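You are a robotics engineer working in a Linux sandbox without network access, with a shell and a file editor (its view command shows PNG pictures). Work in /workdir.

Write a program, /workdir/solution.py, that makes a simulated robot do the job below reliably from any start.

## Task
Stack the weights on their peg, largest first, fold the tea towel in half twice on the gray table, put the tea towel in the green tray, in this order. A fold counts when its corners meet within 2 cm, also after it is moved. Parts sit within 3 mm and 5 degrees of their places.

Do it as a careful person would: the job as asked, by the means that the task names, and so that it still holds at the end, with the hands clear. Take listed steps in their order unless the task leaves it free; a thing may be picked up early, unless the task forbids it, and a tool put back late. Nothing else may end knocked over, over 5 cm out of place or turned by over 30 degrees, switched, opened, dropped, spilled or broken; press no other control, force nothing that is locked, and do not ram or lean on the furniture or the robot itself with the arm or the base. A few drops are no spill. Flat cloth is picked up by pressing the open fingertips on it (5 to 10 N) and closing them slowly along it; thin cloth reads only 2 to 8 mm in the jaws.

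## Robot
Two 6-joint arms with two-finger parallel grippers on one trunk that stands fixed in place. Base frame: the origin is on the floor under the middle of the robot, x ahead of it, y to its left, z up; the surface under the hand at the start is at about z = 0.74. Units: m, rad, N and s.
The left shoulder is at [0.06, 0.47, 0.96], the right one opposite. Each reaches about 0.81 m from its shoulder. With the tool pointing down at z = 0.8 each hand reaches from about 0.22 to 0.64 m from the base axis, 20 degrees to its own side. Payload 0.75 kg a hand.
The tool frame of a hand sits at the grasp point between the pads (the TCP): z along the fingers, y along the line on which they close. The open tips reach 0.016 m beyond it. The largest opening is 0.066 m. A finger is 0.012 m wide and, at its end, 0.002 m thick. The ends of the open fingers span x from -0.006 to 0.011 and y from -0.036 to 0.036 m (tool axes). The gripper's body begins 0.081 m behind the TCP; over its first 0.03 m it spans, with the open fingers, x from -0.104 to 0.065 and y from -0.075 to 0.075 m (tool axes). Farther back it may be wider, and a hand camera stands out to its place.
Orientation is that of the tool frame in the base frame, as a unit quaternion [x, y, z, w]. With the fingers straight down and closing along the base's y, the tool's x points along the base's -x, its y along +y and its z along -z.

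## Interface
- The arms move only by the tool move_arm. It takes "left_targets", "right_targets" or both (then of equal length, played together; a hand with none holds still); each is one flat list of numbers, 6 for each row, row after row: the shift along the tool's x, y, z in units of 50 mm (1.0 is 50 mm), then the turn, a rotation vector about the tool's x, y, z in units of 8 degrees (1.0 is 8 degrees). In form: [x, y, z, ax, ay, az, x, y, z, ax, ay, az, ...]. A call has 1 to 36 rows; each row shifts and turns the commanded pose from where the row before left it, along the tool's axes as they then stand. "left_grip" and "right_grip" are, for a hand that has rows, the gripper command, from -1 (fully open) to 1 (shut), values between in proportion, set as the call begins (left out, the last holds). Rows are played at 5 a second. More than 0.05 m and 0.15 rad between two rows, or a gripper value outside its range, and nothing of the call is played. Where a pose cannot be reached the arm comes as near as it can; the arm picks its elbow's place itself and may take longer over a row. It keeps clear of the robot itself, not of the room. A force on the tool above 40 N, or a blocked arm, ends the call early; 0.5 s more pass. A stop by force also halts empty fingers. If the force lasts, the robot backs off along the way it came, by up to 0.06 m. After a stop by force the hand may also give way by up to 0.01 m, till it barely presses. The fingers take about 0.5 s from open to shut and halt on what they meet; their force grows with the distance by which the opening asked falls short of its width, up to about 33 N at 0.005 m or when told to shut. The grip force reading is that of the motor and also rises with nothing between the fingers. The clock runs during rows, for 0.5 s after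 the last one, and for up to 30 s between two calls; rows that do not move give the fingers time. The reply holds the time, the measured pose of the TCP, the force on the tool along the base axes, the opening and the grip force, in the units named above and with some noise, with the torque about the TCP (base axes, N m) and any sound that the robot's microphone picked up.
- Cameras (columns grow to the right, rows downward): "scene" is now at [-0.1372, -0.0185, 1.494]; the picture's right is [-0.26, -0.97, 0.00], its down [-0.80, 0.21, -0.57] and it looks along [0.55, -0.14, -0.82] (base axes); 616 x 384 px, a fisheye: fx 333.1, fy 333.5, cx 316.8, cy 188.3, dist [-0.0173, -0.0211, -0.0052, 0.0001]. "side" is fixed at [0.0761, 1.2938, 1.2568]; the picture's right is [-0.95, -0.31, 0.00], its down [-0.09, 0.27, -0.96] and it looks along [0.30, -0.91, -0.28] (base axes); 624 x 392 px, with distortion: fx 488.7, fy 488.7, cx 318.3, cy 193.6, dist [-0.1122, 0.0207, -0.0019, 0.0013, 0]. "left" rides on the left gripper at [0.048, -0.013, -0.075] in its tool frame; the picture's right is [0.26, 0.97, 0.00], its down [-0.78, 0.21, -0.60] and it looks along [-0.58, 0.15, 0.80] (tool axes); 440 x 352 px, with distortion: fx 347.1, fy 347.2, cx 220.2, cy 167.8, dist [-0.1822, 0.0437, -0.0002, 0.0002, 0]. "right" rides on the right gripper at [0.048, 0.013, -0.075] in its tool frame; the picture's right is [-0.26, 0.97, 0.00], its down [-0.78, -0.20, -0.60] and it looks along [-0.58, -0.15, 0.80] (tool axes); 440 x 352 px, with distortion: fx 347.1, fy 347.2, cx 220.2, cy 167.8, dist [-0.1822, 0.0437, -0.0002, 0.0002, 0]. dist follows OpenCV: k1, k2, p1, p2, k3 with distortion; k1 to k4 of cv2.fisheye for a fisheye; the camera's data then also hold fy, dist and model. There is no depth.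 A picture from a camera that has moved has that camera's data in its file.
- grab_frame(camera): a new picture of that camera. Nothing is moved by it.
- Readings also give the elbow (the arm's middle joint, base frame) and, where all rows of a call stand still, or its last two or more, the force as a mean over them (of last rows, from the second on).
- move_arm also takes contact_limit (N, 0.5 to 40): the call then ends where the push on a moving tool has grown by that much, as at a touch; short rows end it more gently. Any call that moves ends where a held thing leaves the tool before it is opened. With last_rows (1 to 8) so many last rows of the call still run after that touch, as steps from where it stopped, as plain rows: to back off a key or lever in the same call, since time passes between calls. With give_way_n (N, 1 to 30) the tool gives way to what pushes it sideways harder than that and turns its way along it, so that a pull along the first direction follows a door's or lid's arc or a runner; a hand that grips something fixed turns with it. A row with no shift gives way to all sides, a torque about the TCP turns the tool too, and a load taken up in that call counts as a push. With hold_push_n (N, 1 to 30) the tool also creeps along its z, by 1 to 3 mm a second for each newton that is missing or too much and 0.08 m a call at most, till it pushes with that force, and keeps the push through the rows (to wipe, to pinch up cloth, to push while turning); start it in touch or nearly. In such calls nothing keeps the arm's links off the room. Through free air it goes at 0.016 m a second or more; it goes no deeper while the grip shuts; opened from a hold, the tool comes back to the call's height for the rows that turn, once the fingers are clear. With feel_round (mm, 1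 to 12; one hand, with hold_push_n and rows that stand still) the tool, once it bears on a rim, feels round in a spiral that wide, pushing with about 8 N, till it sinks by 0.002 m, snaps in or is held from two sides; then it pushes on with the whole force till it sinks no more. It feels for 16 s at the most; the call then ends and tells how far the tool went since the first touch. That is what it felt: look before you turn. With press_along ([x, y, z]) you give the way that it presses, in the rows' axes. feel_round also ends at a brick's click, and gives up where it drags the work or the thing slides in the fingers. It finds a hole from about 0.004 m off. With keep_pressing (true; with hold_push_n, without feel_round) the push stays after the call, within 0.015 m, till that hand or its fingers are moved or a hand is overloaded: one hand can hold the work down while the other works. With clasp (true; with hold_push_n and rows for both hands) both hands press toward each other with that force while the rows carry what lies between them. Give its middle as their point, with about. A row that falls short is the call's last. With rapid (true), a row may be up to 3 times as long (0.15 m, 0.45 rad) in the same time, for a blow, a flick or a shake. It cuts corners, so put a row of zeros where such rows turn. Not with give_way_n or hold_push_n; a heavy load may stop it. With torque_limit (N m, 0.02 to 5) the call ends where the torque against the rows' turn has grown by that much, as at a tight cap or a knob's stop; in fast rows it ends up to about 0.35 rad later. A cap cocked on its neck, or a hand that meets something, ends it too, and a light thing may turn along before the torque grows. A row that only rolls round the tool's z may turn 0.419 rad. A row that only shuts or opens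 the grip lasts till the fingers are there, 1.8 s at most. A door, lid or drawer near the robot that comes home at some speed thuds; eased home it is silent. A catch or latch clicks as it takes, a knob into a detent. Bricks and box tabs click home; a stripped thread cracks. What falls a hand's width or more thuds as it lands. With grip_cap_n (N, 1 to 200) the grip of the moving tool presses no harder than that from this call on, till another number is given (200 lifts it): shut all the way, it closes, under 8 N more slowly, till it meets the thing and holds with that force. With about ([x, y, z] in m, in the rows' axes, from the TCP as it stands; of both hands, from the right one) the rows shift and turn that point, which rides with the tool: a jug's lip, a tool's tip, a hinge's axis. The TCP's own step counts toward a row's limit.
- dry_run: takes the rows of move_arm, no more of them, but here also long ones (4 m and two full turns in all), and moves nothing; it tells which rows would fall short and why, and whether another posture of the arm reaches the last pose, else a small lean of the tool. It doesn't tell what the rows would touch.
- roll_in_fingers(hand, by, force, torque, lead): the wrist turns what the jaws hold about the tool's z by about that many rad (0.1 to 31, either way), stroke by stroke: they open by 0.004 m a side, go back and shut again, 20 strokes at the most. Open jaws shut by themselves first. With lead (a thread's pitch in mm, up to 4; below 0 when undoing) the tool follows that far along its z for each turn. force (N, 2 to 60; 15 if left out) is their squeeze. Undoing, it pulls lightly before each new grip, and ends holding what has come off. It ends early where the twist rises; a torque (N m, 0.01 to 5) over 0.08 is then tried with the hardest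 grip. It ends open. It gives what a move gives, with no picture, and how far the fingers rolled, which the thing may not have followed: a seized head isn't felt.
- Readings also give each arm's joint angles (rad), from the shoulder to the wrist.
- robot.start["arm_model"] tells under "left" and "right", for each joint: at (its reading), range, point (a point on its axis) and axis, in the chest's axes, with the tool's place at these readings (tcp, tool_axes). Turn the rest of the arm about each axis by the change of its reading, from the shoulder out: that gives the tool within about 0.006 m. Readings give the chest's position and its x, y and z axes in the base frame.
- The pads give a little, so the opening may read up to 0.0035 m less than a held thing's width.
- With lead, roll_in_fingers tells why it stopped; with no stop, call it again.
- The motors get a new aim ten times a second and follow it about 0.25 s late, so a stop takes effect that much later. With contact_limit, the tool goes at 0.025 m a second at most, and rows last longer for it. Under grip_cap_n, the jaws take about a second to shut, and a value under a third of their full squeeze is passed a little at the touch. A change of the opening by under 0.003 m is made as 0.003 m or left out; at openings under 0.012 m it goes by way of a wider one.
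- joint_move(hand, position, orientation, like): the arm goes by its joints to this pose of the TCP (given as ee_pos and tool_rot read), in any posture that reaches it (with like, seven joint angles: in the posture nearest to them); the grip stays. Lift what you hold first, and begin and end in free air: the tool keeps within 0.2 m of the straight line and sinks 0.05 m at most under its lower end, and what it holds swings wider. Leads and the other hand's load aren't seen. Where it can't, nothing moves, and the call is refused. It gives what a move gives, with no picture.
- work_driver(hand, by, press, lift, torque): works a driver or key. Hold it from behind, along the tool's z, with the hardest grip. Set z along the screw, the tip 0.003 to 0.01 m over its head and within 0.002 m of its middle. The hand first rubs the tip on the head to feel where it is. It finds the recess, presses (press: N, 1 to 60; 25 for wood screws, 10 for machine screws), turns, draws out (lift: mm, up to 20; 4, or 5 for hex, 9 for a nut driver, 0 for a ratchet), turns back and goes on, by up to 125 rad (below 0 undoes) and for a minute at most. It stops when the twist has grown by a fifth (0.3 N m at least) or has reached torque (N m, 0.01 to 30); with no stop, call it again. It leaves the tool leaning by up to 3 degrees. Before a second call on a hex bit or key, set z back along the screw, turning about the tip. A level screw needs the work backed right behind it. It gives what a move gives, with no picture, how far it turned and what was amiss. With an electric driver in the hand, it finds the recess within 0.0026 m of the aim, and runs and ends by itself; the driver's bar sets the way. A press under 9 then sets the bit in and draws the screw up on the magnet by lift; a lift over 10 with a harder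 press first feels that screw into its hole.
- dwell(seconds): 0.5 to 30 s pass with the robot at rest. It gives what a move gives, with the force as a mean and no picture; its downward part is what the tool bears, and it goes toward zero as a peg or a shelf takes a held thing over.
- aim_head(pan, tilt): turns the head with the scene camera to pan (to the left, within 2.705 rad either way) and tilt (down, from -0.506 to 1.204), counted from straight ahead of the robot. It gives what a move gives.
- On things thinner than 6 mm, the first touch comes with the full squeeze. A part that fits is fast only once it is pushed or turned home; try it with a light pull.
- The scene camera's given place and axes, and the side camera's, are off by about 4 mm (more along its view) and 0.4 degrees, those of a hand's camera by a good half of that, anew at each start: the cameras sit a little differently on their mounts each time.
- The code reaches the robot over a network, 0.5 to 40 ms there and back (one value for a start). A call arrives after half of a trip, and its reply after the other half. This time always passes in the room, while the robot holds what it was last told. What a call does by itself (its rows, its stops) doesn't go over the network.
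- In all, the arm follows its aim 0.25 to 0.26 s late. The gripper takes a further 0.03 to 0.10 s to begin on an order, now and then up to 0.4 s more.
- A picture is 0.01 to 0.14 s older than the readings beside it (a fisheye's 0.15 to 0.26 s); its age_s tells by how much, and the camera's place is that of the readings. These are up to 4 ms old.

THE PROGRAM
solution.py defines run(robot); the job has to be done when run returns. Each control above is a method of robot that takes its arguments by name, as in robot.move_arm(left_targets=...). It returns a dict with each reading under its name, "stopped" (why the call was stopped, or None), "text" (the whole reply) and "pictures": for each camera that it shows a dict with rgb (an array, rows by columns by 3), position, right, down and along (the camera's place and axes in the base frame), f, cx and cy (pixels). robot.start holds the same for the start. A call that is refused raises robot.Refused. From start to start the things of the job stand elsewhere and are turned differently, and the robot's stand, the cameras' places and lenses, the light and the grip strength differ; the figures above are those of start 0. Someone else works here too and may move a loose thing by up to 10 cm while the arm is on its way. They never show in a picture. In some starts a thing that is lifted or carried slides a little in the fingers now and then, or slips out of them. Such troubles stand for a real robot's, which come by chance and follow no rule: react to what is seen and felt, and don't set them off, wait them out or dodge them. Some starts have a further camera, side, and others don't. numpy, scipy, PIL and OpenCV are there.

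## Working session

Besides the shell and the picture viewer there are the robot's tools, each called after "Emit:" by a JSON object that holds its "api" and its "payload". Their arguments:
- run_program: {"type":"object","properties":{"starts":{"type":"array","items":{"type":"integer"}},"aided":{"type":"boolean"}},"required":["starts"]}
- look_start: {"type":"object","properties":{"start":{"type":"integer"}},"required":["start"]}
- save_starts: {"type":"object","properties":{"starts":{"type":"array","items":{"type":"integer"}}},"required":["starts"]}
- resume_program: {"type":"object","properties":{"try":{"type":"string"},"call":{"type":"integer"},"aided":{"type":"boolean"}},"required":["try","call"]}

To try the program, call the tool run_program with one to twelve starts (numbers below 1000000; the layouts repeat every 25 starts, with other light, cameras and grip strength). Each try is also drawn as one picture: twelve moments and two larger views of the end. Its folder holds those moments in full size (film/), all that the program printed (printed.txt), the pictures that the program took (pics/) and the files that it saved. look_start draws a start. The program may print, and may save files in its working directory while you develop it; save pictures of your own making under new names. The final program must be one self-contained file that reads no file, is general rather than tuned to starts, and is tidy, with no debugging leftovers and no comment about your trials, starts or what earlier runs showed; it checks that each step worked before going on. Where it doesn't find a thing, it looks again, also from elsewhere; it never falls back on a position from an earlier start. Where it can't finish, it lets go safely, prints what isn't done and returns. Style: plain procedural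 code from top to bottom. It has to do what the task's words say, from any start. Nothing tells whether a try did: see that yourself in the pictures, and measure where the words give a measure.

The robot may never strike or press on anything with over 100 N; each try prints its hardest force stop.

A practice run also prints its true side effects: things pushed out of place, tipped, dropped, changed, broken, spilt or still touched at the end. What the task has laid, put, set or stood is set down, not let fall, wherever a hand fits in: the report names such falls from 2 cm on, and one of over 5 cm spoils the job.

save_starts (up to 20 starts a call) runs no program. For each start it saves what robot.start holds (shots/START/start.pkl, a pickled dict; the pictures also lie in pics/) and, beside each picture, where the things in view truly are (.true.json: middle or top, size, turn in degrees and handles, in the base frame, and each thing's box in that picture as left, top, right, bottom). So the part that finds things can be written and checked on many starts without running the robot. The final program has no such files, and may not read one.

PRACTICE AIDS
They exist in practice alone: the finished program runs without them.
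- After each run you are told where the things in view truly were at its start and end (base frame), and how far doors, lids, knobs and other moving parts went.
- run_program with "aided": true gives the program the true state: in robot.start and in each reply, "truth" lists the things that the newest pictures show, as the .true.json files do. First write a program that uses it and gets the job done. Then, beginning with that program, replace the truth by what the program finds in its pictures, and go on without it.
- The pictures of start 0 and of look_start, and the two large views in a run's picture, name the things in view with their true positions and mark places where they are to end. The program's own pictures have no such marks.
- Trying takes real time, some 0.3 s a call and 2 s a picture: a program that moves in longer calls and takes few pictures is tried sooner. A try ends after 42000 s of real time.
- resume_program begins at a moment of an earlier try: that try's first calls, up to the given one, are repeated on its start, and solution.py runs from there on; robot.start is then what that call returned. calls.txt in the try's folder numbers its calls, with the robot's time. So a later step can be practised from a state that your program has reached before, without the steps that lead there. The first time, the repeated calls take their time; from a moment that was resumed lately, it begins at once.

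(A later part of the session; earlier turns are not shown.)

```bash
cd /workdir && ls -la . src exp dev runs | head -120
```

```text
.:
total 72
drwxr-xr-x 10 agent agent  4096 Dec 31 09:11 .
drwxr-xr-x 22 root  root   4096 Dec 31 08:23 ..
drwxr-xr-x  2 agent agent  4096 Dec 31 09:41 dev
drwxr-xr-x  2 agent agent  4096 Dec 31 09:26 exp
drwxr-xr-x  2 agent agent  4096 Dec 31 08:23 pics
drwxr-xr-x 18 agent agent  4096 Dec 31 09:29 runs
drwxr-xr-x 42 agent agent  4096 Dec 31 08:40 shots
-rw-r--r--  1 agent agent 24934 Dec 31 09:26 solution.py
drwxr-xr-x  2 agent agent  4096 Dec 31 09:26 src
drwxr-xr-x  3 agent agent  4096 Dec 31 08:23 start0
drwxr-xr-x  2 agent agent  4096 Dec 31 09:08 view

dev:
total 76
drwxr-xr-x  2 agent agent  4096 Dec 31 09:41 .
drwxr-xr-x 10 agent agent  4096 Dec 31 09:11 ..
-rw-r--r--  1 agent agent   547 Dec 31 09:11 build.py
-rw-r--r--  1 agent agent  4302 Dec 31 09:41 cal007.pkl
-rw-r--r--  1 agent agent  1774 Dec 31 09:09 cfit.py
-rw-r--r--  1 agent agent  1832 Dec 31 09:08 geo.py
-rw-r--r--  1 agent agent  1311 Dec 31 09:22 hooks.py
-rw-r--r--  1 agent agent 26956 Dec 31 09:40 lib.py
-rw-r--r--  1 agent agent   794 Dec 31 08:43 mont.py
-rw-r--r--  1 agent agent  1290 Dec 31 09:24 rep.py
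-rw-r--r--  1 agent agent  1231 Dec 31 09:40 t_cal.py
-rw-r--r--  1 agent agent  1997 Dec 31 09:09 truepose.py

exp:
total 20
drwxr-xr-x  2 agent agent 4096 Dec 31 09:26 .
drwxr-xr-x 10 agent agent 4096 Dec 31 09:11 ..
-rw-r--r--  1 agent agent 1773 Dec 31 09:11 cal1.py
-rw-r--r--  1 agent agent  894 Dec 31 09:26 cal2.py
-rw-r--r--  1 agent agent  688 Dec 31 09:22 hyst.py

runs:
total 72
drwxr-xr-x 18 agent agent 4096 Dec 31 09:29 .
drwxr-xr-x 10 agent agent 4096 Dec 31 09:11 ..
drwxr-xr-x  4 agent agent 4096 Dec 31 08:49 003_start0
drwxr-xr-x  3 agent agent 4096 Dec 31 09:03 004_start2
drwxr-xr-x  4 agent agent 4096 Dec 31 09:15 005_start0
drwxr-xr-x  4 agent agent 4096 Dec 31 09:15 005_start2
drwxr-xr-x  4 agent agent 4096 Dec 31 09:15 005_start7
drwxr-xr-x  4 agent agent 4096 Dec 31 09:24 006_start0
drwxr-xr-x  4 agent agent 4096 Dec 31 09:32 007_start0
drwxr-xr-x  4 agent agent 4096 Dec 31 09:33 007_start10
drwxr-xr-x  4 agent agent 4096 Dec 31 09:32 007_start13
drwxr-xr-x  4 agent agent 4096 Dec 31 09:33 007_start15
drwxr-xr-x  4 agent agent 4096 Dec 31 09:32 007_start2
drwxr-xr-x  4 agent agent 4096 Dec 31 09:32 007_start24
drwxr-xr-x  4 agent agent 4096 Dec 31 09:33 007_start5
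drwxr-xr-x  4 agent agent 4096 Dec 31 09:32 007_start7
drwxr-xr-x  4 agent agent 4096 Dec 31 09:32 007_start8
drwxr-xr-x  4 agent agent 4096 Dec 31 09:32 007_start9

src:
total 44
drwxr-xr-x  2 agent agent 4096 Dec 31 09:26 .
drwxr-xr-x 10 agent agent 4096 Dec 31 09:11 ..
-rw-r--r--  1 agent agent  507 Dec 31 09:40 10_head.py
-rw-r--r--  1 agent agent 7175 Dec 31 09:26 20_geom.py
-rw-r--r--  1 agent agent 6162 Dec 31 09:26 30_motion.py
-rw-r--r--  1 agent agent 3099 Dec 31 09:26 35_scene.py
-rw-r--r--  1 agent agent 9981 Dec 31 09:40 40_calib.py
```

```bash
cd /workdir && cat src/10_head.py src/20_geom.py src/30_motion.py
```

```text
"""Stack the ring weights on their peg, fold the tea towel twice and lay it in the green tray."""
import cv2
import numpy as np
from scipy.linalg import block_diag
from scipy.optimize import least_squares
from scipy.spatial.transform import Rotation

UP = np.array([0.0, 0.0, 1.0])
TABLE_Z = 0.74
OPENING = 0.066
TIP = 0.016
FINGER_CORNER = np.array([0.009, 0.033, TIP])
JOINTS = [0, 1, 3, 4, 5, 6]
REACH = 0.585
TRAY_HEIGHT = 0.03


class Trouble(Exception):
    """A step of the job could not be done."""
# ---------------------------------------------------------------- geometry

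def unit(v):
    v = np.asarray(v, float)
    return v / (np.linalg.norm(v, axis=-1, keepdims=True) + 1e-12)


def turn(vector):
    return cv2.Rodrigues(np.asarray(vector, float))[0]


def turn_vector(matrix):
    return Rotation.from_matrix(matrix).as_rotvec()


def frame(position, rotation=np.eye(3)):
    pose = np.eye(4)
    pose[:3, :3], pose[:3, 3] = rotation, position
    return pose


def carry(pose, points):
    return np.asarray(points) @ pose[:3, :3].T + pose[:3, 3]


def shifted(pose, by):
    return frame(pose[:3, 3] + by, pose[:3, :3])


def between(a, b, part):
    swing = turn(part * turn_vector(b[:3, :3] @ a[:3, :3].T))
    return frame(a[:3, 3] + part * (b[:3, 3] - a[:3, 3]), swing @ a[:3, :3])


def heading(angle):
    return np.array([np.cos(angle), np.sin(angle), 0.0])


def bearing(vector):
    return np.arctan2(vector[1], vector[0])


def attitude(yaw, lean=0.0, toward=None):
    """Tool axes with the hand camera facing `yaw` and the fingers leaning from straight down `toward` a bearing."""
    pivot = np.cross(heading(yaw if toward is None else toward), UP)
    return turn(lean * pivot) @ turn(yaw * UP) @ np.diag([-1.0, 1.0, -1.0])


# ---------------------------------------------------------------- cameras

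def reported_pose(picture):
    axes = np.array([picture["right"], picture["down"], picture["along"]]).T
    return frame(picture["position"], Rotation.from_matrix(axes).as_matrix())


def project(picture, points, pose=None):
    """Pixels of base-frame points; what the lens cannot see lands far outside the picture."""
    pose = picture["pose"] if pose is None else pose
    local = (np.asarray(points) - pose[:3, 3]) @ pose[:3, :3]
    depth = np.maximum(local[..., 2], 1e-4)
    x, y, k = local[..., 0] / depth, local[..., 1] / depth, picture["dist"]
    r2 = x * x + y * y + 1e-12
    if picture["model"] == "fisheye":
        t = np.arctan(np.sqrt(r2))
        gain = t * np.polyval([k[3], k[2], k[1], k[0], 1.0], t * t) / np.sqrt(r2)
        u, v = x * gain, y * gain
    else:
        x, y, r2 = np.clip(x, -3, 3), np.clip(y, -3, 3), np.minimum(r2, 2.0)
        gain = 1 + r2 * (k[0] + r2 * (k[1] + r2 * k[4]))
        u = x * gain + 2 * k[2] * x * y + k[3] * (r2 + 2 * x * x)
        v = y * gain + k[2] * (r2 + 2 * y * y) + 2 * k[3] * x * y
    return np.stack([u * picture["f"] + picture["cx"], v * picture["fy"] + picture["cy"]], -1)


def rays(picture, pixels, pose=None):
    pose = picture["pose"] if pose is None else pose
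    lens = np.array([[picture["f"], 0, picture["cx"]], [0, picture["fy"], picture["cy"]], [0, 0, 1.0]])
    pixels, k = np.asarray(pixels, float).reshape(-1, 1, 2), np.asarray(picture["dist"], float)
    if picture["model"] == "fisheye":
        flat = cv2.fisheye.undistortPoints(pixels, lens, k)
    else:
        flat = cv2.undistortPointsIter(pixels, lens, k, None, None, (cv2.TERM_CRITERIA_COUNT, 20, 0))
    return unit(np.c_[flat.reshape(-1, 2), np.ones(len(flat))]) @ pose[:3, :3].T


def on_level(picture, pixels, z, pose=None):
    """Where the rays of these pixels meet the level plane at height z."""
    pose = picture["pose"] if pose is None else pose
    way = rays(picture, pixels, pose)
    return pose[:3, 3] + way * ((z - pose[2, 3]) / np.minimum(way[:, 2], -1e-3))[:, None]


def sample(image, pixels, outside=0):
    pixels = np.asarray(pixels, np.float32)
    return cv2.remap(image, pixels[..., 0], pixels[..., 1], cv2.INTER_LINEAR, borderValue=(outside,) * 4)


# ---------------------------------------------------------------- arm kinematics

def make_arm(robot, hand):
    start, model = robot.start, robot.start["arm_model"][hand]
    chest = frame(start["chest position"], Rotation.from_matrix(np.array(start["chest axes"]).T).as_matrix())
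    tool = chest @ frame(model["tcp"], Rotation.from_matrix(np.array(model["tool_axes"]).T).as_matrix())
    at = np.array(model["at"])[JOINTS]
    arm = dict(hand=hand, at=at, q=at.copy(), range=np.array(model["range"])[JOINTS], tool=tool,
               axes=unit(np.array(model["axis"])[JOINTS]) @ chest[:3, :3].T,
               points=carry(chest, np.array(model["point"])[JOINTS]),
               given_mount=np.linalg.inv(tool) @ reported_pose(start["pictures"][hand]),
               errors=np.zeros(14), way=np.zeros(6), trim=np.zeros(6), aim=tool)
    arm["range"][2, 0] = 0.3
    arm["shoulder"], arm["wrist"] = arm["points"][1], np.linalg.norm(tool[:3, 3] - arm["points"][4])
    take_reading(arm, start)
    return arm


def forward(arm, q):
    """Tool pose and Jacobian at these joint angles."""
    rotation, shift, axes, points = np.eye(3), np.zeros(3), [], []
    for axis, point, angle in zip(arm["axes"], arm["points"], q - arm["at"]):
        axes.append(rotation @ axis)
        points.append(rotation @ point + shift)
        rotation = rotation @ turn(axis * angle)
        shift = points[-1] - rotation @ point
    pose = frame(shift, rotation) @ arm["tool"]
    return pose, np.vstack([np.cross(axes, pose[:3, 3] - points).T, np.transpose(axes)])


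def inverse(arm, pose, q):
    """Joint angles near q that bring the tool to the pose, or as near as they can."""
    for _ in range(25):
        now, jacobian = forward(arm, q)
        miss = np.r_[pose[:3, 3] - now[:3, 3], turn_vector(pose[:3, :3] @ now[:3, :3].T)]
        if np.abs(miss).max() < 2e-5:
            break
        step = np.linalg.solve(jacobian.T @ jacobian + 1e-6 * np.eye(6), jacobian.T @ miss)
        q = np.clip(q + step * min(1.0, 0.4 / np.abs(step).max()), *arm["range"].T)
    return q


def joint_errors(q, errors):
    """True minus read joint angles: fixed offsets, and the sag of shoulder and elbow as the arm reaches out."""
    forearm = np.sin(q[1] + q[2])
    return errors[:6] + np.array([0, errors[12] * (np.sin(q[1]) + forearm - 1.3), errors[13] * (forearm - 1), 0, 0, 0])


def true_pose(arm, q, errors=None):
    return forward(arm, q + joint_errors(q, arm["errors"] if errors is None else errors))[0]


def camera_mount(arm, errors):
    given = arm["given_mount"]
    return frame(given[:3, 3] + errors[6:9], turn(errors[9:12]) @ given[:3, :3])


def take_reading(arm, reply):
    hand = arm["hand"]
    arm["read"] = frame(reply[hand + "_ee_pos"], Rotation.from_quat(reply[hand + "_tool_rot"]).as_matrix())
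    arm["q"] = inverse(arm, arm["read"], np.array(reply[hand + "_joint angles"])[JOINTS])
    arm["pose"] = true_pose(arm, arm["q"])
    arm["width"], arm["force"] = reply[hand + "_width"], np.array(reply[hand + "_ft_force"])


def overreach(arm, pose):
    """How far the wrist would be beyond its comfortable range; negative within it."""
    out = pose[:3, 3] - arm["wrist"] * pose[:3, 2] - arm["shoulder"]
    return np.linalg.norm(out) + 0.3 * max(0.0, -out[2] - 0.02) - REACH


def drawn_in(arm, pose, margin=0.01):
    """The pose, shifted toward the shoulder as far as reaching it needs."""
    for _ in range(3):
        inward = -heading(bearing(pose[:3, 3] - arm["wrist"] * pose[:3, 2] - arm["shoulder"]))
        pose = shifted(pose, max(0.0, overreach(arm, pose) + margin) * inward)
    return pose
# ---------------------------------------------------------------- motion

def play(robot, plans, widths=None, **options):
    """Play equally long lists of aims, given as (arm, aims). Returns why the motion was stopped, or None."""
    for first in range(0, len(plans[0][1]), 36):
        call = dict(options)
        for k, (arm, aims) in enumerate(plans):
            rows = []
            for aim in aims[first:first + 36]:
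                step = np.linalg.inv(arm["aim"]) @ aim
                shift, swing = step[:3, 3], turn_vector(step[:3, :3])
                part = min(1.0, 0.049 / (np.linalg.norm(shift) + 1e-9), 0.145 / (np.linalg.norm(swing) + 1e-9))
                rows += [*(part * shift / 0.05), *(part * swing / np.radians(8))]
                arm["aim"] = arm["aim"] @ frame(part * shift, turn(part * swing))
            call[arm["hand"] + "_targets"] = [round(float(v), 6) for v in rows]
            if widths is not None:
                call[arm["hand"] + "_grip"] = float(np.clip(1 - 2 * widths[k] / OPENING, -1, 1))
        reply = robot.move_arm(**call)
        stopped = reply["stopped"] or next((key for key in reply if "out of reach" in key), None)
        for arm, _ in plans:
            take_reading(arm, reply)
            if stopped or "hold_push_n" in options:
                arm["aim"], arm["way"] = arm["read"], np.zeros(6)
        if stopped:
            return stopped
    return None


def joint_lag(q, way):
    """How far friction and gravity keep each joint from its aim, for joints that last turned this way."""
    out = np.sin(q[1] + 0.2) + np.sin(q[1] + q[2]) - 1.1
    return np.array([0.0025, 0.015 + 0.006 * out, 0.008, 0.003, 0.003, 0.003]) * way - [0, 0.003 + 0.02 * out, 0, 0, 0, 0]


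def lead_aims(arm, poses):
    """Aims that take the true tool along these poses: each joint is led by as much as it lags."""
    q, aims = arm["q"], []
    for pose in poses:
        goal = inverse(arm, pose, q + joint_errors(q, arm["errors"])) - joint_errors(q, arm["errors"])
        arm["way"] = np.clip(arm["way"] + (goal - q) / 0.002, -1, 1)
        aims.append(forward(arm, np.clip(goal + joint_lag(goal, arm["way"]) + arm["trim"], *arm["range"].T))[0])
        q = goal
    return aims


def learn_trim(arm):
    """After a move through free air, note the part of the lag that joint_lag does not explain."""
    lag = inverse(arm, arm["aim"], arm["q"]) - arm["q"]
    arm["trim"] += 0.7 * (np.clip(lag - joint_lag(arm["q"], arm["way"]), -0.06, 0.06) - arm["trim"])


def travel(robot, routes, speed=0.2, rest=1, widths=None, free=True, **options):
    """Move arms together through equally many waypoints, given as (arm, poses), easing in and out."""
    paths = [[arm["pose"]] + list(poses) for arm, poses in routes]
    legs = [max(max(np.linalg.norm(path[i + 1][:3, 3] - path[i][:3, 3]) / speed,
                    np.linalg.norm(turn_vector(path[i + 1][:3, :3] @ path[i][:3, :3].T)) / min(0.6, 6 * speed))
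                for path in paths) for i in range(len(paths[0]) - 1)]
    marks = np.r_[0, np.cumsum(np.maximum(legs, 1e-6))]
    count = int(np.ceil(marks[-1] * 5)) + 1
    pace = np.minimum(1.0, 0.5 * np.minimum(np.arange(count) + 1, count - np.arange(count)))
    places = np.interp(np.cumsum(pace) / pace.sum() * marks[-1], marks, np.arange(len(marks)))
    plans = []
    for (arm, _), path in zip(routes, paths):
        index = np.minimum(places.astype(int), len(legs) - 1)
        aims = lead_aims(arm, [drawn_in(arm, between(path[i], path[i + 1], at - i), -0.008) for i, at in zip(index, places)])
        plans.append((arm, aims + aims[-1:] * rest))
    stopped = play(robot, plans, widths, **options)
    if free and not stopped:
        for arm, _ in routes:
            learn_trim(arm)
    return stopped


def settle(robot, goals, within=0.001, tries=4):
    """Nudge hands, given as (arm, pose), till their readings show them at the pose."""
    steer = [0, 1, 4]
    for _ in range(tries):
        plans = []
        for arm, pose in goals:
            miss = pose[:3, 3] - arm["pose"][:3, 3]
            if np.linalg.norm(miss * [1, 1, 0.7]) < within:
                continue
            levers = forward(arm, arm["q"])[1][:3, steer]
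            step = np.zeros(6)
            step[steer] = np.clip(np.linalg.solve(levers, miss), -0.04, 0.04)
            step[steer] *= np.abs(step[steer]) * np.linalg.norm(levers, axis=0) > 0.5 * within
            way = np.where(step == 0, arm["way"], np.clip(arm["way"] + 1.5 * np.sign(step), -1, 1))
            step += joint_lag(arm["q"], way) - joint_lag(arm["q"], arm["way"])
            arm["way"] = way
            plans.append((arm, [forward(arm, inverse(arm, arm["aim"], arm["q"]) + step)[0]] * 2))
        if not plans:
            return None
        stopped = play(robot, plans)
        if stopped:
            return stopped
    return None


def go(robot, arm, *poses, width=None, **options):
    return travel(robot, [(arm, poses)], widths=None if width is None else [width], **options)


def set_jaws(robot, arms, width, rows=3, **options):
    return play(robot, [(arm, [arm["aim"]] * rows) for arm in arms], [width] * len(arms), **options)


def hand_picture(robot, arm):
    picture = dict(robot.grab_frame(camera=arm["hand"])["pictures"][arm["hand"]])
    picture["q"] = inverse(arm, reported_pose(picture) @ np.linalg.inv(arm["given_mount"]), arm["q"])
    picture["tool"] = true_pose(arm, picture["q"])
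    picture["pose"] = picture["tool"] @ camera_mount(arm, arm["errors"])
    picture["hand"], picture["width"] = arm["hand"], arm["width"]
    return picture


def scene_picture(robot):
    picture = dict(robot.grab_frame(camera="scene")["pictures"]["scene"])
    picture["pose"] = reported_pose(picture)
    return picture


def park(robot, arms):
    """Lift the hands and take them out of the head camera's view of the table."""
    routes = []
    for arm in arms:
        lifted = shifted(arm["pose"], max(0.0, TABLE_Z + 0.17 - arm["pose"][2, 3]) * UP)
        routes.append((arm, [lifted, frame([0.27, 1.4 * arm["shoulder"][1], TABLE_Z + 0.27], attitude(0.0))]))
    travel(robot, routes, widths=[OPENING] * len(arms))
```

```bash
cd /workdir && cat src/35_scene.py src/40_calib.py; cat dev/hooks.py dev/build.py dev/rep.py
```

```text
# ---------------------------------------------------------------- the table as the head camera sees it

def greenness(rgb):
    return (rgb[..., 1] - np.maximum(rgb[..., 0], 0.5 * (rgb[..., 0] + rgb[..., 2]))) / (rgb[..., 1] + 0.1)


def table_grid(low, high, cell, z=TABLE_Z + 0.002):
    x, y = np.meshgrid(np.arange(low[0], high[0], cell), np.arange(low[1], high[1], cell), indexing="ij")
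    return np.stack([x, y, np.full_like(x, z)], -1)


def disc(size):
    return cv2.getStructuringElement(cv2.MORPH_ELLIPSE, (size, size))


def opened(mask, size):
    return cv2.morphologyEx(mask.astype(np.uint8), cv2.MORPH_OPEN, disc(size)) > 0


def closed(mask, size):
    return cv2.morphologyEx(mask.astype(np.uint8), cv2.MORPH_CLOSE, disc(size)) > 0


def grown(mask, size):
    return cv2.dilate(mask.astype(np.uint8), disc(size)) > 0


def largest(mask):
    count, labels, stats, _ = cv2.connectedComponentsWithStats(mask.astype(np.uint8))
    return labels == (1 + np.argmax(stats[1:, 4]) if count > 1 else -1)


def rectangle(points):
    """Middle, unit axes and half lengths of the tightest rectangle; the long side comes first."""
    corners = cv2.boxPoints(cv2.minAreaRect((points[:, :2] * 1000).astype(np.float32))) / 1000
    corners = np.c_[corners, np.full(4, points[0, 2])]
    sides = sorted([corners[1] - corners[0], corners[2] - corners[1]], key=np.linalg.norm, reverse=True)
    return dict(middle=corners.mean(0), axes=unit(sides), half=np.linalg.norm(sides, axis=1) / 2)


def balanced(rgb):
    """The picture without its colour cast, scaled so that the table and the towel are about 1."""
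    rgb = rgb.astype(np.float32)
    flat = cv2.blur(rgb, (5, 5))[::4, ::4].reshape(-1, 3)
    tint = np.ptp(flat, axis=1) / (flat.max(1) + 1)
    pale = flat[tint < max(0.22, np.percentile(tint, 5))]
    return rgb / np.maximum(np.median(pale[pale.min(1) >= 0.75 * np.percentile(pale.min(1), 97)], axis=0), 1)


def overview(picture, z=TABLE_Z + 0.002):
    grid = table_grid((0.12, -0.85), (1.0, 0.7), 0.002, z)
    return grid, sample(balanced(picture["rgb"]), project(picture, grid))


def find_tray(picture):
    """The tray's footprint is green both at the height of its foot and at that of its rim."""
    grid, foot = overview(picture, TABLE_Z)
    rim = overview(picture, TABLE_Z + TRAY_HEIGHT)[1]
    mask = largest(opened(closed(greenness(foot) > 0.15, 3) & closed(greenness(rim) > 0.15, 3), 17))
    return rectangle(grid[mask]) if mask.sum() * 0.002 ** 2 > 0.03 else None


def find_stripes(picture):
    """Points on the towel's green stripes."""
    grid, view = overview(picture)
    green = greenness(view)
    solid = grown(opened(closed(green > 0.15, 3), 17), 13)
    pale = cv2.blur((view.min(2) > 0.6).astype(np.float32), (21, 21)) > 0.35
    stripes = (cv2.GaussianBlur(green, (0, 0), 1.5) > 0.07) & pale & ~solid
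    return grid[stripes & largest(grown(stripes, 21))]


def find_flat_towel(picture):
    stripes = find_stripes(picture)
    towel = rectangle(stripes) if len(stripes) > 500 else None
    return towel if towel and towel["half"][1] > 0.1 else None
# ---------------------------------------------------------------- calibration of arms and cameras

def finger_mask(picture):
    """The robot's own black parts in a picture, with a margin."""
    rgb = cv2.GaussianBlur(picture["rgb"], (0, 0), 1.0).astype(np.float32)
    level = np.percentile(rgb.max(2), 90)
    dark = (rgb.max(2) < 0.33 * level) & (np.ptp(rgb, axis=2) < 0.3 * rgb.max(2) + 4)
    dark = cv2.morphologyEx(dark.astype(np.uint8), cv2.MORPH_OPEN, np.ones((3, 3)))
    _, labels, stats, _ = cv2.connectedComponentsWithStats(dark)
    return cv2.dilate(dark * (stats[labels, 4] > 2500), np.ones((7, 7))) > 0


def stripe_equations(pictures, towel, blur):
    """Normal equations for the shifts and turns of all cameras that make their views of the stripes agree."""
    cell = min(0.003, 0.75 * blur)
    extent = towel["half"] @ np.abs(towel["axes"]) + 2 * blur
    grid = table_grid(towel["middle"] - extent, towel["middle"] + extent, cell)
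    inside = (np.abs((grid - towel["middle"]) @ towel["axes"].T) < towel["half"] + blur - 0.006).all(2)
    stride = max(1, int(1.5 * blur / cell))
    points = grid[::stride, ::stride].reshape(-1, 3)
    layers = []
    for picture in pictures:
        view = sample(picture["stripes"], project(picture, grid))
        view[~inside, 0] = 0
        green, seen = cv2.split(cv2.GaussianBlur(view, (0, 0), blur / cell))
        green /= np.maximum(seen, 0.1)
        layers.append([part[::stride, ::stride].ravel() for part in (green, seen > 0.93, *np.gradient(green, cell))])
    green, seen, along_x, along_y = np.transpose(layers, (1, 0, 2))
    used = (seen.sum(0) >= 2) & ((green * seen).max(0) > 0.04)
    used &= (np.abs((points - towel["middle"]) @ towel["axes"].T) < towel["half"] - 0.012).all(1)
    green, seen, points = green[:, used], seen[:, used], points[used]
    miss = (green - (green * seen).sum(0) / seen.sum(0)) * seen
    blocks = []
    for k, picture in enumerate(pictures):
        ray = points - picture["pose"][:3, 3]
        gx, gy = along_x[k, used], along_y[k, used]
        slope = np.c_[gx, gy, -(gx * ray[:, 0] + gy * ray[:, 1]) / ray[:, 2]]
        blocks.append(-np.c_[slope, np.cross(ray, slope)] * seen[k][:, None])
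    shared = np.hstack(blocks) / np.sqrt(seen.sum(0))[:, None]
    matrix = -shared.T @ shared
    for k, block in enumerate(blocks):
        matrix[6 * k:6 * k + 6, 6 * k:6 * k + 6] += block.T @ block
    noise = 8 * (miss ** 2).sum() / seen.sum()
    misfit = np.sqrt((miss ** 2).sum(1) / ((green ** 2 * seen).sum(1) + 1))
    return matrix / noise, -np.concatenate([block.T @ m for block, m in zip(blocks, miss)]) / noise, misfit


def expected_pose(picture, arms, errors):
    if "q" not in picture:
        return reported_pose(picture)
    k = [arm["hand"] for arm in arms].index(picture["hand"])
    own = errors[14 * k:14 * k + 14]
    return true_pose(arms[k], picture["q"], own) @ camera_mount(arms[k], own)


def gap(a, b):
    return np.r_[a[:3, 3] - b[:3, 3], cv2.Rodrigues(a[:3, :3] @ b[:3, :3].T)[0].ravel()]


def fingertip_offset(arm, pictures):
    """How far the hand camera sits off its given place, judged by where it sees the corners of the open fingertips."""
    gray = cv2.GaussianBlur(np.percentile([p["rgb"].mean(2) for p in pictures], 65, axis=0).astype(np.float32), (0, 0), 0.7)
    corners, seen = FINGER_CORNER * [[1, -1, 1], [1, 1, 1]], []
    for corner in corners:
        guess, beyond = project(pictures[0], [corner, corner * [1, 0.98, 1] + [0.001, 0, 0.001]], arm["given_mount"])
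        window = guess + np.stack(np.meshgrid(*[np.arange(-26, 26, 0.25)] * 2), -1)
        shade = sample(gray, window)
        finger = window[largest(shade < np.percentile(shade, [3, 85]).mean())]
        reach = finger @ unit(beyond - guess)
        seen.append(finger[reach > reach.max() - 0.5].mean(0))
    return least_squares(lambda by: (project(pictures[0], corners, shifted(arm["given_mount"], by)) - seen).ravel(),
                         np.zeros(3), x_scale=0.001).x


def error_prior(arm, pictures):
    """Equations, scaled to unit noise, for what is known of an arm's errors before it has looked at the towel."""
    spread = np.r_[0.03, 0.02, 0.03, 0.06, 0.04, 0.06, [0.0002] * 3, [0.003] * 3, 0.005, 0.005]
    rows = [np.diag(1 / spread)] + [np.c_[forward(arm, p["q"])[1][:3], np.zeros((3, 8))] / 0.007 for p in pictures]
    values = np.zeros(sum(map(len, rows)))
    values[6:9] = fingertip_offset(arm, pictures) / spread[6:9]
    return np.vstack(rows), values


def stripe_crossings(picture):
    """Pixels of the small pale squares that the double stripes enclose where they cross."""
    green, free = cv2.split(picture["stripes"])
    count, labels, stats, middles = cv2.connectedComponentsWithStats((green < 0.5).astype(np.uint8), connectivity=4)
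    found = []
    for k in range(1, count):
        x, y, wide, high, area = stats[k]
        if 8 < area < 900 and min(x, y) > 3 and x + wide < labels.shape[1] - 3 and y + high < labels.shape[0] - 3:
            size = np.ptp(on_level(picture, np.argwhere(labels == k)[:, ::-1], TABLE_Z), axis=0)[:2]
            if 0.003 < size.min() and size.max() < 0.013 and free[labels == k].all():
                found.append(middles[k])
    return found


def rough_errors(arm, pictures, towel, rows, values):
    """A first estimate of an arm's errors: each crossing of the stripes has to lie in one place in all its pictures."""
    sightings = []
    for picture in pictures:
        for pixel in stripe_crossings(picture):
            place = towel["axes"] @ (on_level(picture, pixel, TABLE_Z)[0] - towel["middle"])
            if np.abs(np.abs(place) - towel["half"] + 0.045).max() < 0.08:
                sightings.append((picture["q"], rays(picture, pixel, np.eye(4))[0], (place > 0) @ [1, 2]))
    if len(sightings) < 8:
        raise Trouble("the hand cameras do not see the towel's stripes")
    corner = np.array([k for _, _, k in sightings])
    average = (corner[:, None] == corner) / np.bincount(corner)[corner]

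    def misses(errors):
        poses = np.array([true_pose(arm, q, errors) @ camera_mount(arm, errors) for q, _, _ in sightings])
        ways = np.array([pose[:3, :3] @ ray for pose, (_, ray, _) in zip(poses, sightings)])
        places = poses[:, :2, 3] + ways[:, :2] * ((TABLE_Z + 0.002 - poses[:, 2, 3]) / ways[:, 2])[:, None]
        return np.r_[(places - average @ places).ravel() / 0.0015, rows @ errors - values]

    return least_squares(misses, np.zeros(14), x_scale=0.01, loss="soft_l1", f_scale=2.0).x


def fit_errors(arms, pictures, towel):
    """Find the arms' joint offsets and all cameras' true poses from pictures of the flat towel. Returns their misfits."""
    for picture in pictures:
        free = ~finger_mask(picture)
        green = greenness(balanced(picture["rgb"]))
        green = np.clip((green - 0.04) / 0.27, 0, 1)
        picture["stripes"] = np.dstack([green * free, free]).astype(np.float32)
    own = [[p for p in pictures if p.get("hand") == arm["hand"]] for arm in arms]
    priors = [error_prior(arm, views) for arm, views in zip(arms, own)]
    errors = np.concatenate([rough_errors(arm, views, towel, *prior) for arm, views, prior in zip(arms, own, priors)])
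    known, values = block_diag(*[rows for rows, _ in priors]), np.concatenate([values for _, values in priors])
    n = 6 * len(pictures)
    for picture in pictures:
        picture["pose"] = expected_pose(picture, arms, errors)
    for blur in (0.016, 0.016, 0.012, 0.008, 0.008, 0.005, 0.003, 0.003, 0.002, 0.002):
        matrix, vector = np.zeros((n + len(errors),) * 2), np.zeros(n + len(errors))
        towel = find_flat_towel(pictures[0]) or towel
        matrix[:n, :n], vector[:n], misfit = stripe_equations(pictures, towel, blur)
        matrix[n:, n:], vector[n:] = known.T @ known, known.T @ (values - known @ errors)
        for k, picture in enumerate(pictures):
            expected = expected_pose(picture, arms, errors)
            rows = np.zeros((6, len(vector)))
            rows[:, 6 * k:6 * k + 6] = np.eye(6)
            rows[:, n:] = np.transpose([gap(expected, expected_pose(picture, arms, errors + step)) / 1e-4
                                        for step in 1e-4 * np.eye(len(errors))])
            slack = np.repeat([0.0004, 0.002] if "q" in picture else [0.005, 0.008], 3)
            matrix += rows.T @ (rows / slack[:, None] ** 2)
            vector += rows.T @ (gap(expected, picture["pose"]) / slack ** 2)
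        step = np.linalg.solve(matrix, vector)
        errors = errors + step[n:]
        for picture, move in zip(pictures, step[:n].reshape(-1, 6)):
            picture["pose"] = frame(picture["pose"][:3, 3] + move[:3], turn(move[3:]) @ picture["pose"][:3, :3])
    for k, arm in enumerate(arms):
        arm["errors"] = errors[14 * k:14 * k + 14]
        arm["pose"] = true_pose(arm, arm["q"])
    return misfit


def calibration_tour(robot, arms, towel):
    """Picture the towel's corners with both hands, from many sides."""
    views = [(-0.12, 0.17, 0.27, 0.0, -0.25, 0.0), (-0.11, 0.18, 0.15, -1.0, -0.35, 0.0), (-0.14, 0.21, 0.15, 0.0, 0.0, 0.35),
             (-0.12, 0.18, 0.15, 1.0, -0.1, 0.0), (-0.11, 0.17, 0.15, 2.2, -0.45, 0.0), (0.08, 0.19, 0.15, 2.4, -0.45, 0.0),
             (0.06, 0.17, 0.15, 1.4, -0.1, 0.0), (0.0, 0.17, 0.15, 0.5, 0.25, 0.0), (0.06, 0.2, 0.15, -0.9, -0.15, 0.0),
             (0.04, 0.18, 0.15, 0.0, 0.0, -0.35), (-0.03, 0.17, 0.27, 0.3, 0.0, 0.0)]
    pictures = []
    for ahead, aside, height, yaw, lean, roll in views:
        routes = []
        for arm, side in zip(arms, (1, -1)):
            place = towel["middle"] + [ahead, side * aside, height]
            facing = bearing(place - arm["shoulder"]) + side * yaw
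            routes.append((arm, [drawn_in(arm, frame(place, turn(heading(facing) * roll * side) @ attitude(facing, lean)))]))
        travel(robot, routes, rest=2)
        pictures += [hand_picture(robot, arm) for arm in arms]
    return pictures
# ---- dev hooks
import pickle as _pk, traceback as _tb, time as _time
_LOG=[]
_OUT=open('out.txt','w'); _print=print
def print(*a): _print('[%d %.0fs]'%(_R.n,_R.t),*a,file=_OUT,flush=True)
def note(tag,**kw):
    import copy
    _LOG.append(('note',tag,copy.deepcopy(kw)))
class _Rob:
    def __init__(s,r): s._r=r; s.start=r.start; s.Refused=r.Refused; s.n=0; s.t=0; s.truth={t['name']:t for t in r.start.get('truth',[])}
    def __getattr__(s,n):
        def f(**kw):
            r=getattr(s._r,n)(**kw); s.n+=1; s.last=r
            s.t=r.get('time_s',s.t)
            s.truth.update({t['name']:t for t in r.get('truth',[])})
            _LOG.append((n,kw,r))
            if r.get('stopped'): print('   [call %d stopped: %s]'%(s.n,r['stopped']))
            for k in r:
                if 'sound' in k or 'heard' in k or 'reach' in k: print('   [call %d %s: %s]'%(s.n,k,r[k]))
            return r
        return f
_run=run
def run(robot):
    global _R
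    np.set_printoptions(suppress=True,linewidth=200,precision=4)
    _LOG.append(('start',{},robot.start)); t0=_time.time(); _R=_Rob(robot)
    try: _run(_R)
    except Exception: print(_tb.format_exc()); _print(_tb.format_exc()[-400:])
    _pk.dump(_LOG,open('log.pkl','wb'))
    print('real %.0f s, cpu %.0f s'%(_time.time()-t0,_time.process_time()))
import sys,glob,os
os.chdir('/workdir')
parts=[open(f).read().strip('\n') for f in sorted(glob.glob('src/*.py'))]
lib='\n\n\n'.join(parts)+'\n'
open('dev/lib.py','w').write(lib+'\ndef note(*a,**k): pass\n')
if len(sys.argv)>1 and sys.argv[1]=='final':
    lib='\n'.join(l for l in lib.split('\n') if not l.rstrip().endswith('#D'))
    open('solution.py','w').write(lib)
elif len(sys.argv)>1:
    extra=''.join('\n\n'+open(f).read() for f in sys.argv[1:] if f!='dev')
    open('solution.py','w').write(lib+extra+'\n\n'+open('dev/hooks.py').read())
import sys,pickle,types,glob
sys.path.insert(0,'/workdir/dev')
from lib import *
import lib
from mont import mont
np.set_printoptions(suppress=True,linewidth=200,precision=4)
def load(d):
    L=pickle.load(open(f'/workdir/runs/{d}/log.pkl','rb')); return L
def pics(L,arms=None):
    rob=types.SimpleNamespace(start=L[0][2])
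    arms=arms or [make_arm(rob,h) for h in('left','right')]
    out=[];T={t['name']:t for t in L[0][2].get('truth',[])};c=0
    for n,kw,r in L[1:]:
        if n=='note': continue
        c+=1
        T={**T,**{t['name']:t for t in r.get('truth',[])}}
        if 'left_ee_pos' in r: last=r
        if n=='grab_frame':
            rob.grab_frame=lambda camera:r
            if kw['camera'] in('scene','side'):
                p=dict(r['pictures'][kw['camera']]); p['pose']=reported_pose(p); p['hand']=kw['camera']
            else:
                a=arms[kw['camera']=='right']; take_reading(a,last); p=hand_picture(rob,a)
            p['T']=T; p['call']=c; out.append(p)
    return arms,out
def bgr(p): return cv2.cvtColor(p['rgb'] if isinstance(p,dict) else p,cv2.COLOR_RGB2BGR)
def dots(im,px,col=(0,255,0),s=1,r=12):
    for a in np.reshape(px,(-1,2)):
        if np.abs(a).max()<2000: cv2.circle(im,tuple((((a+.5)*s-.5)*16).astype(int)),r,col,-1,cv2.LINE_AA,4)
```

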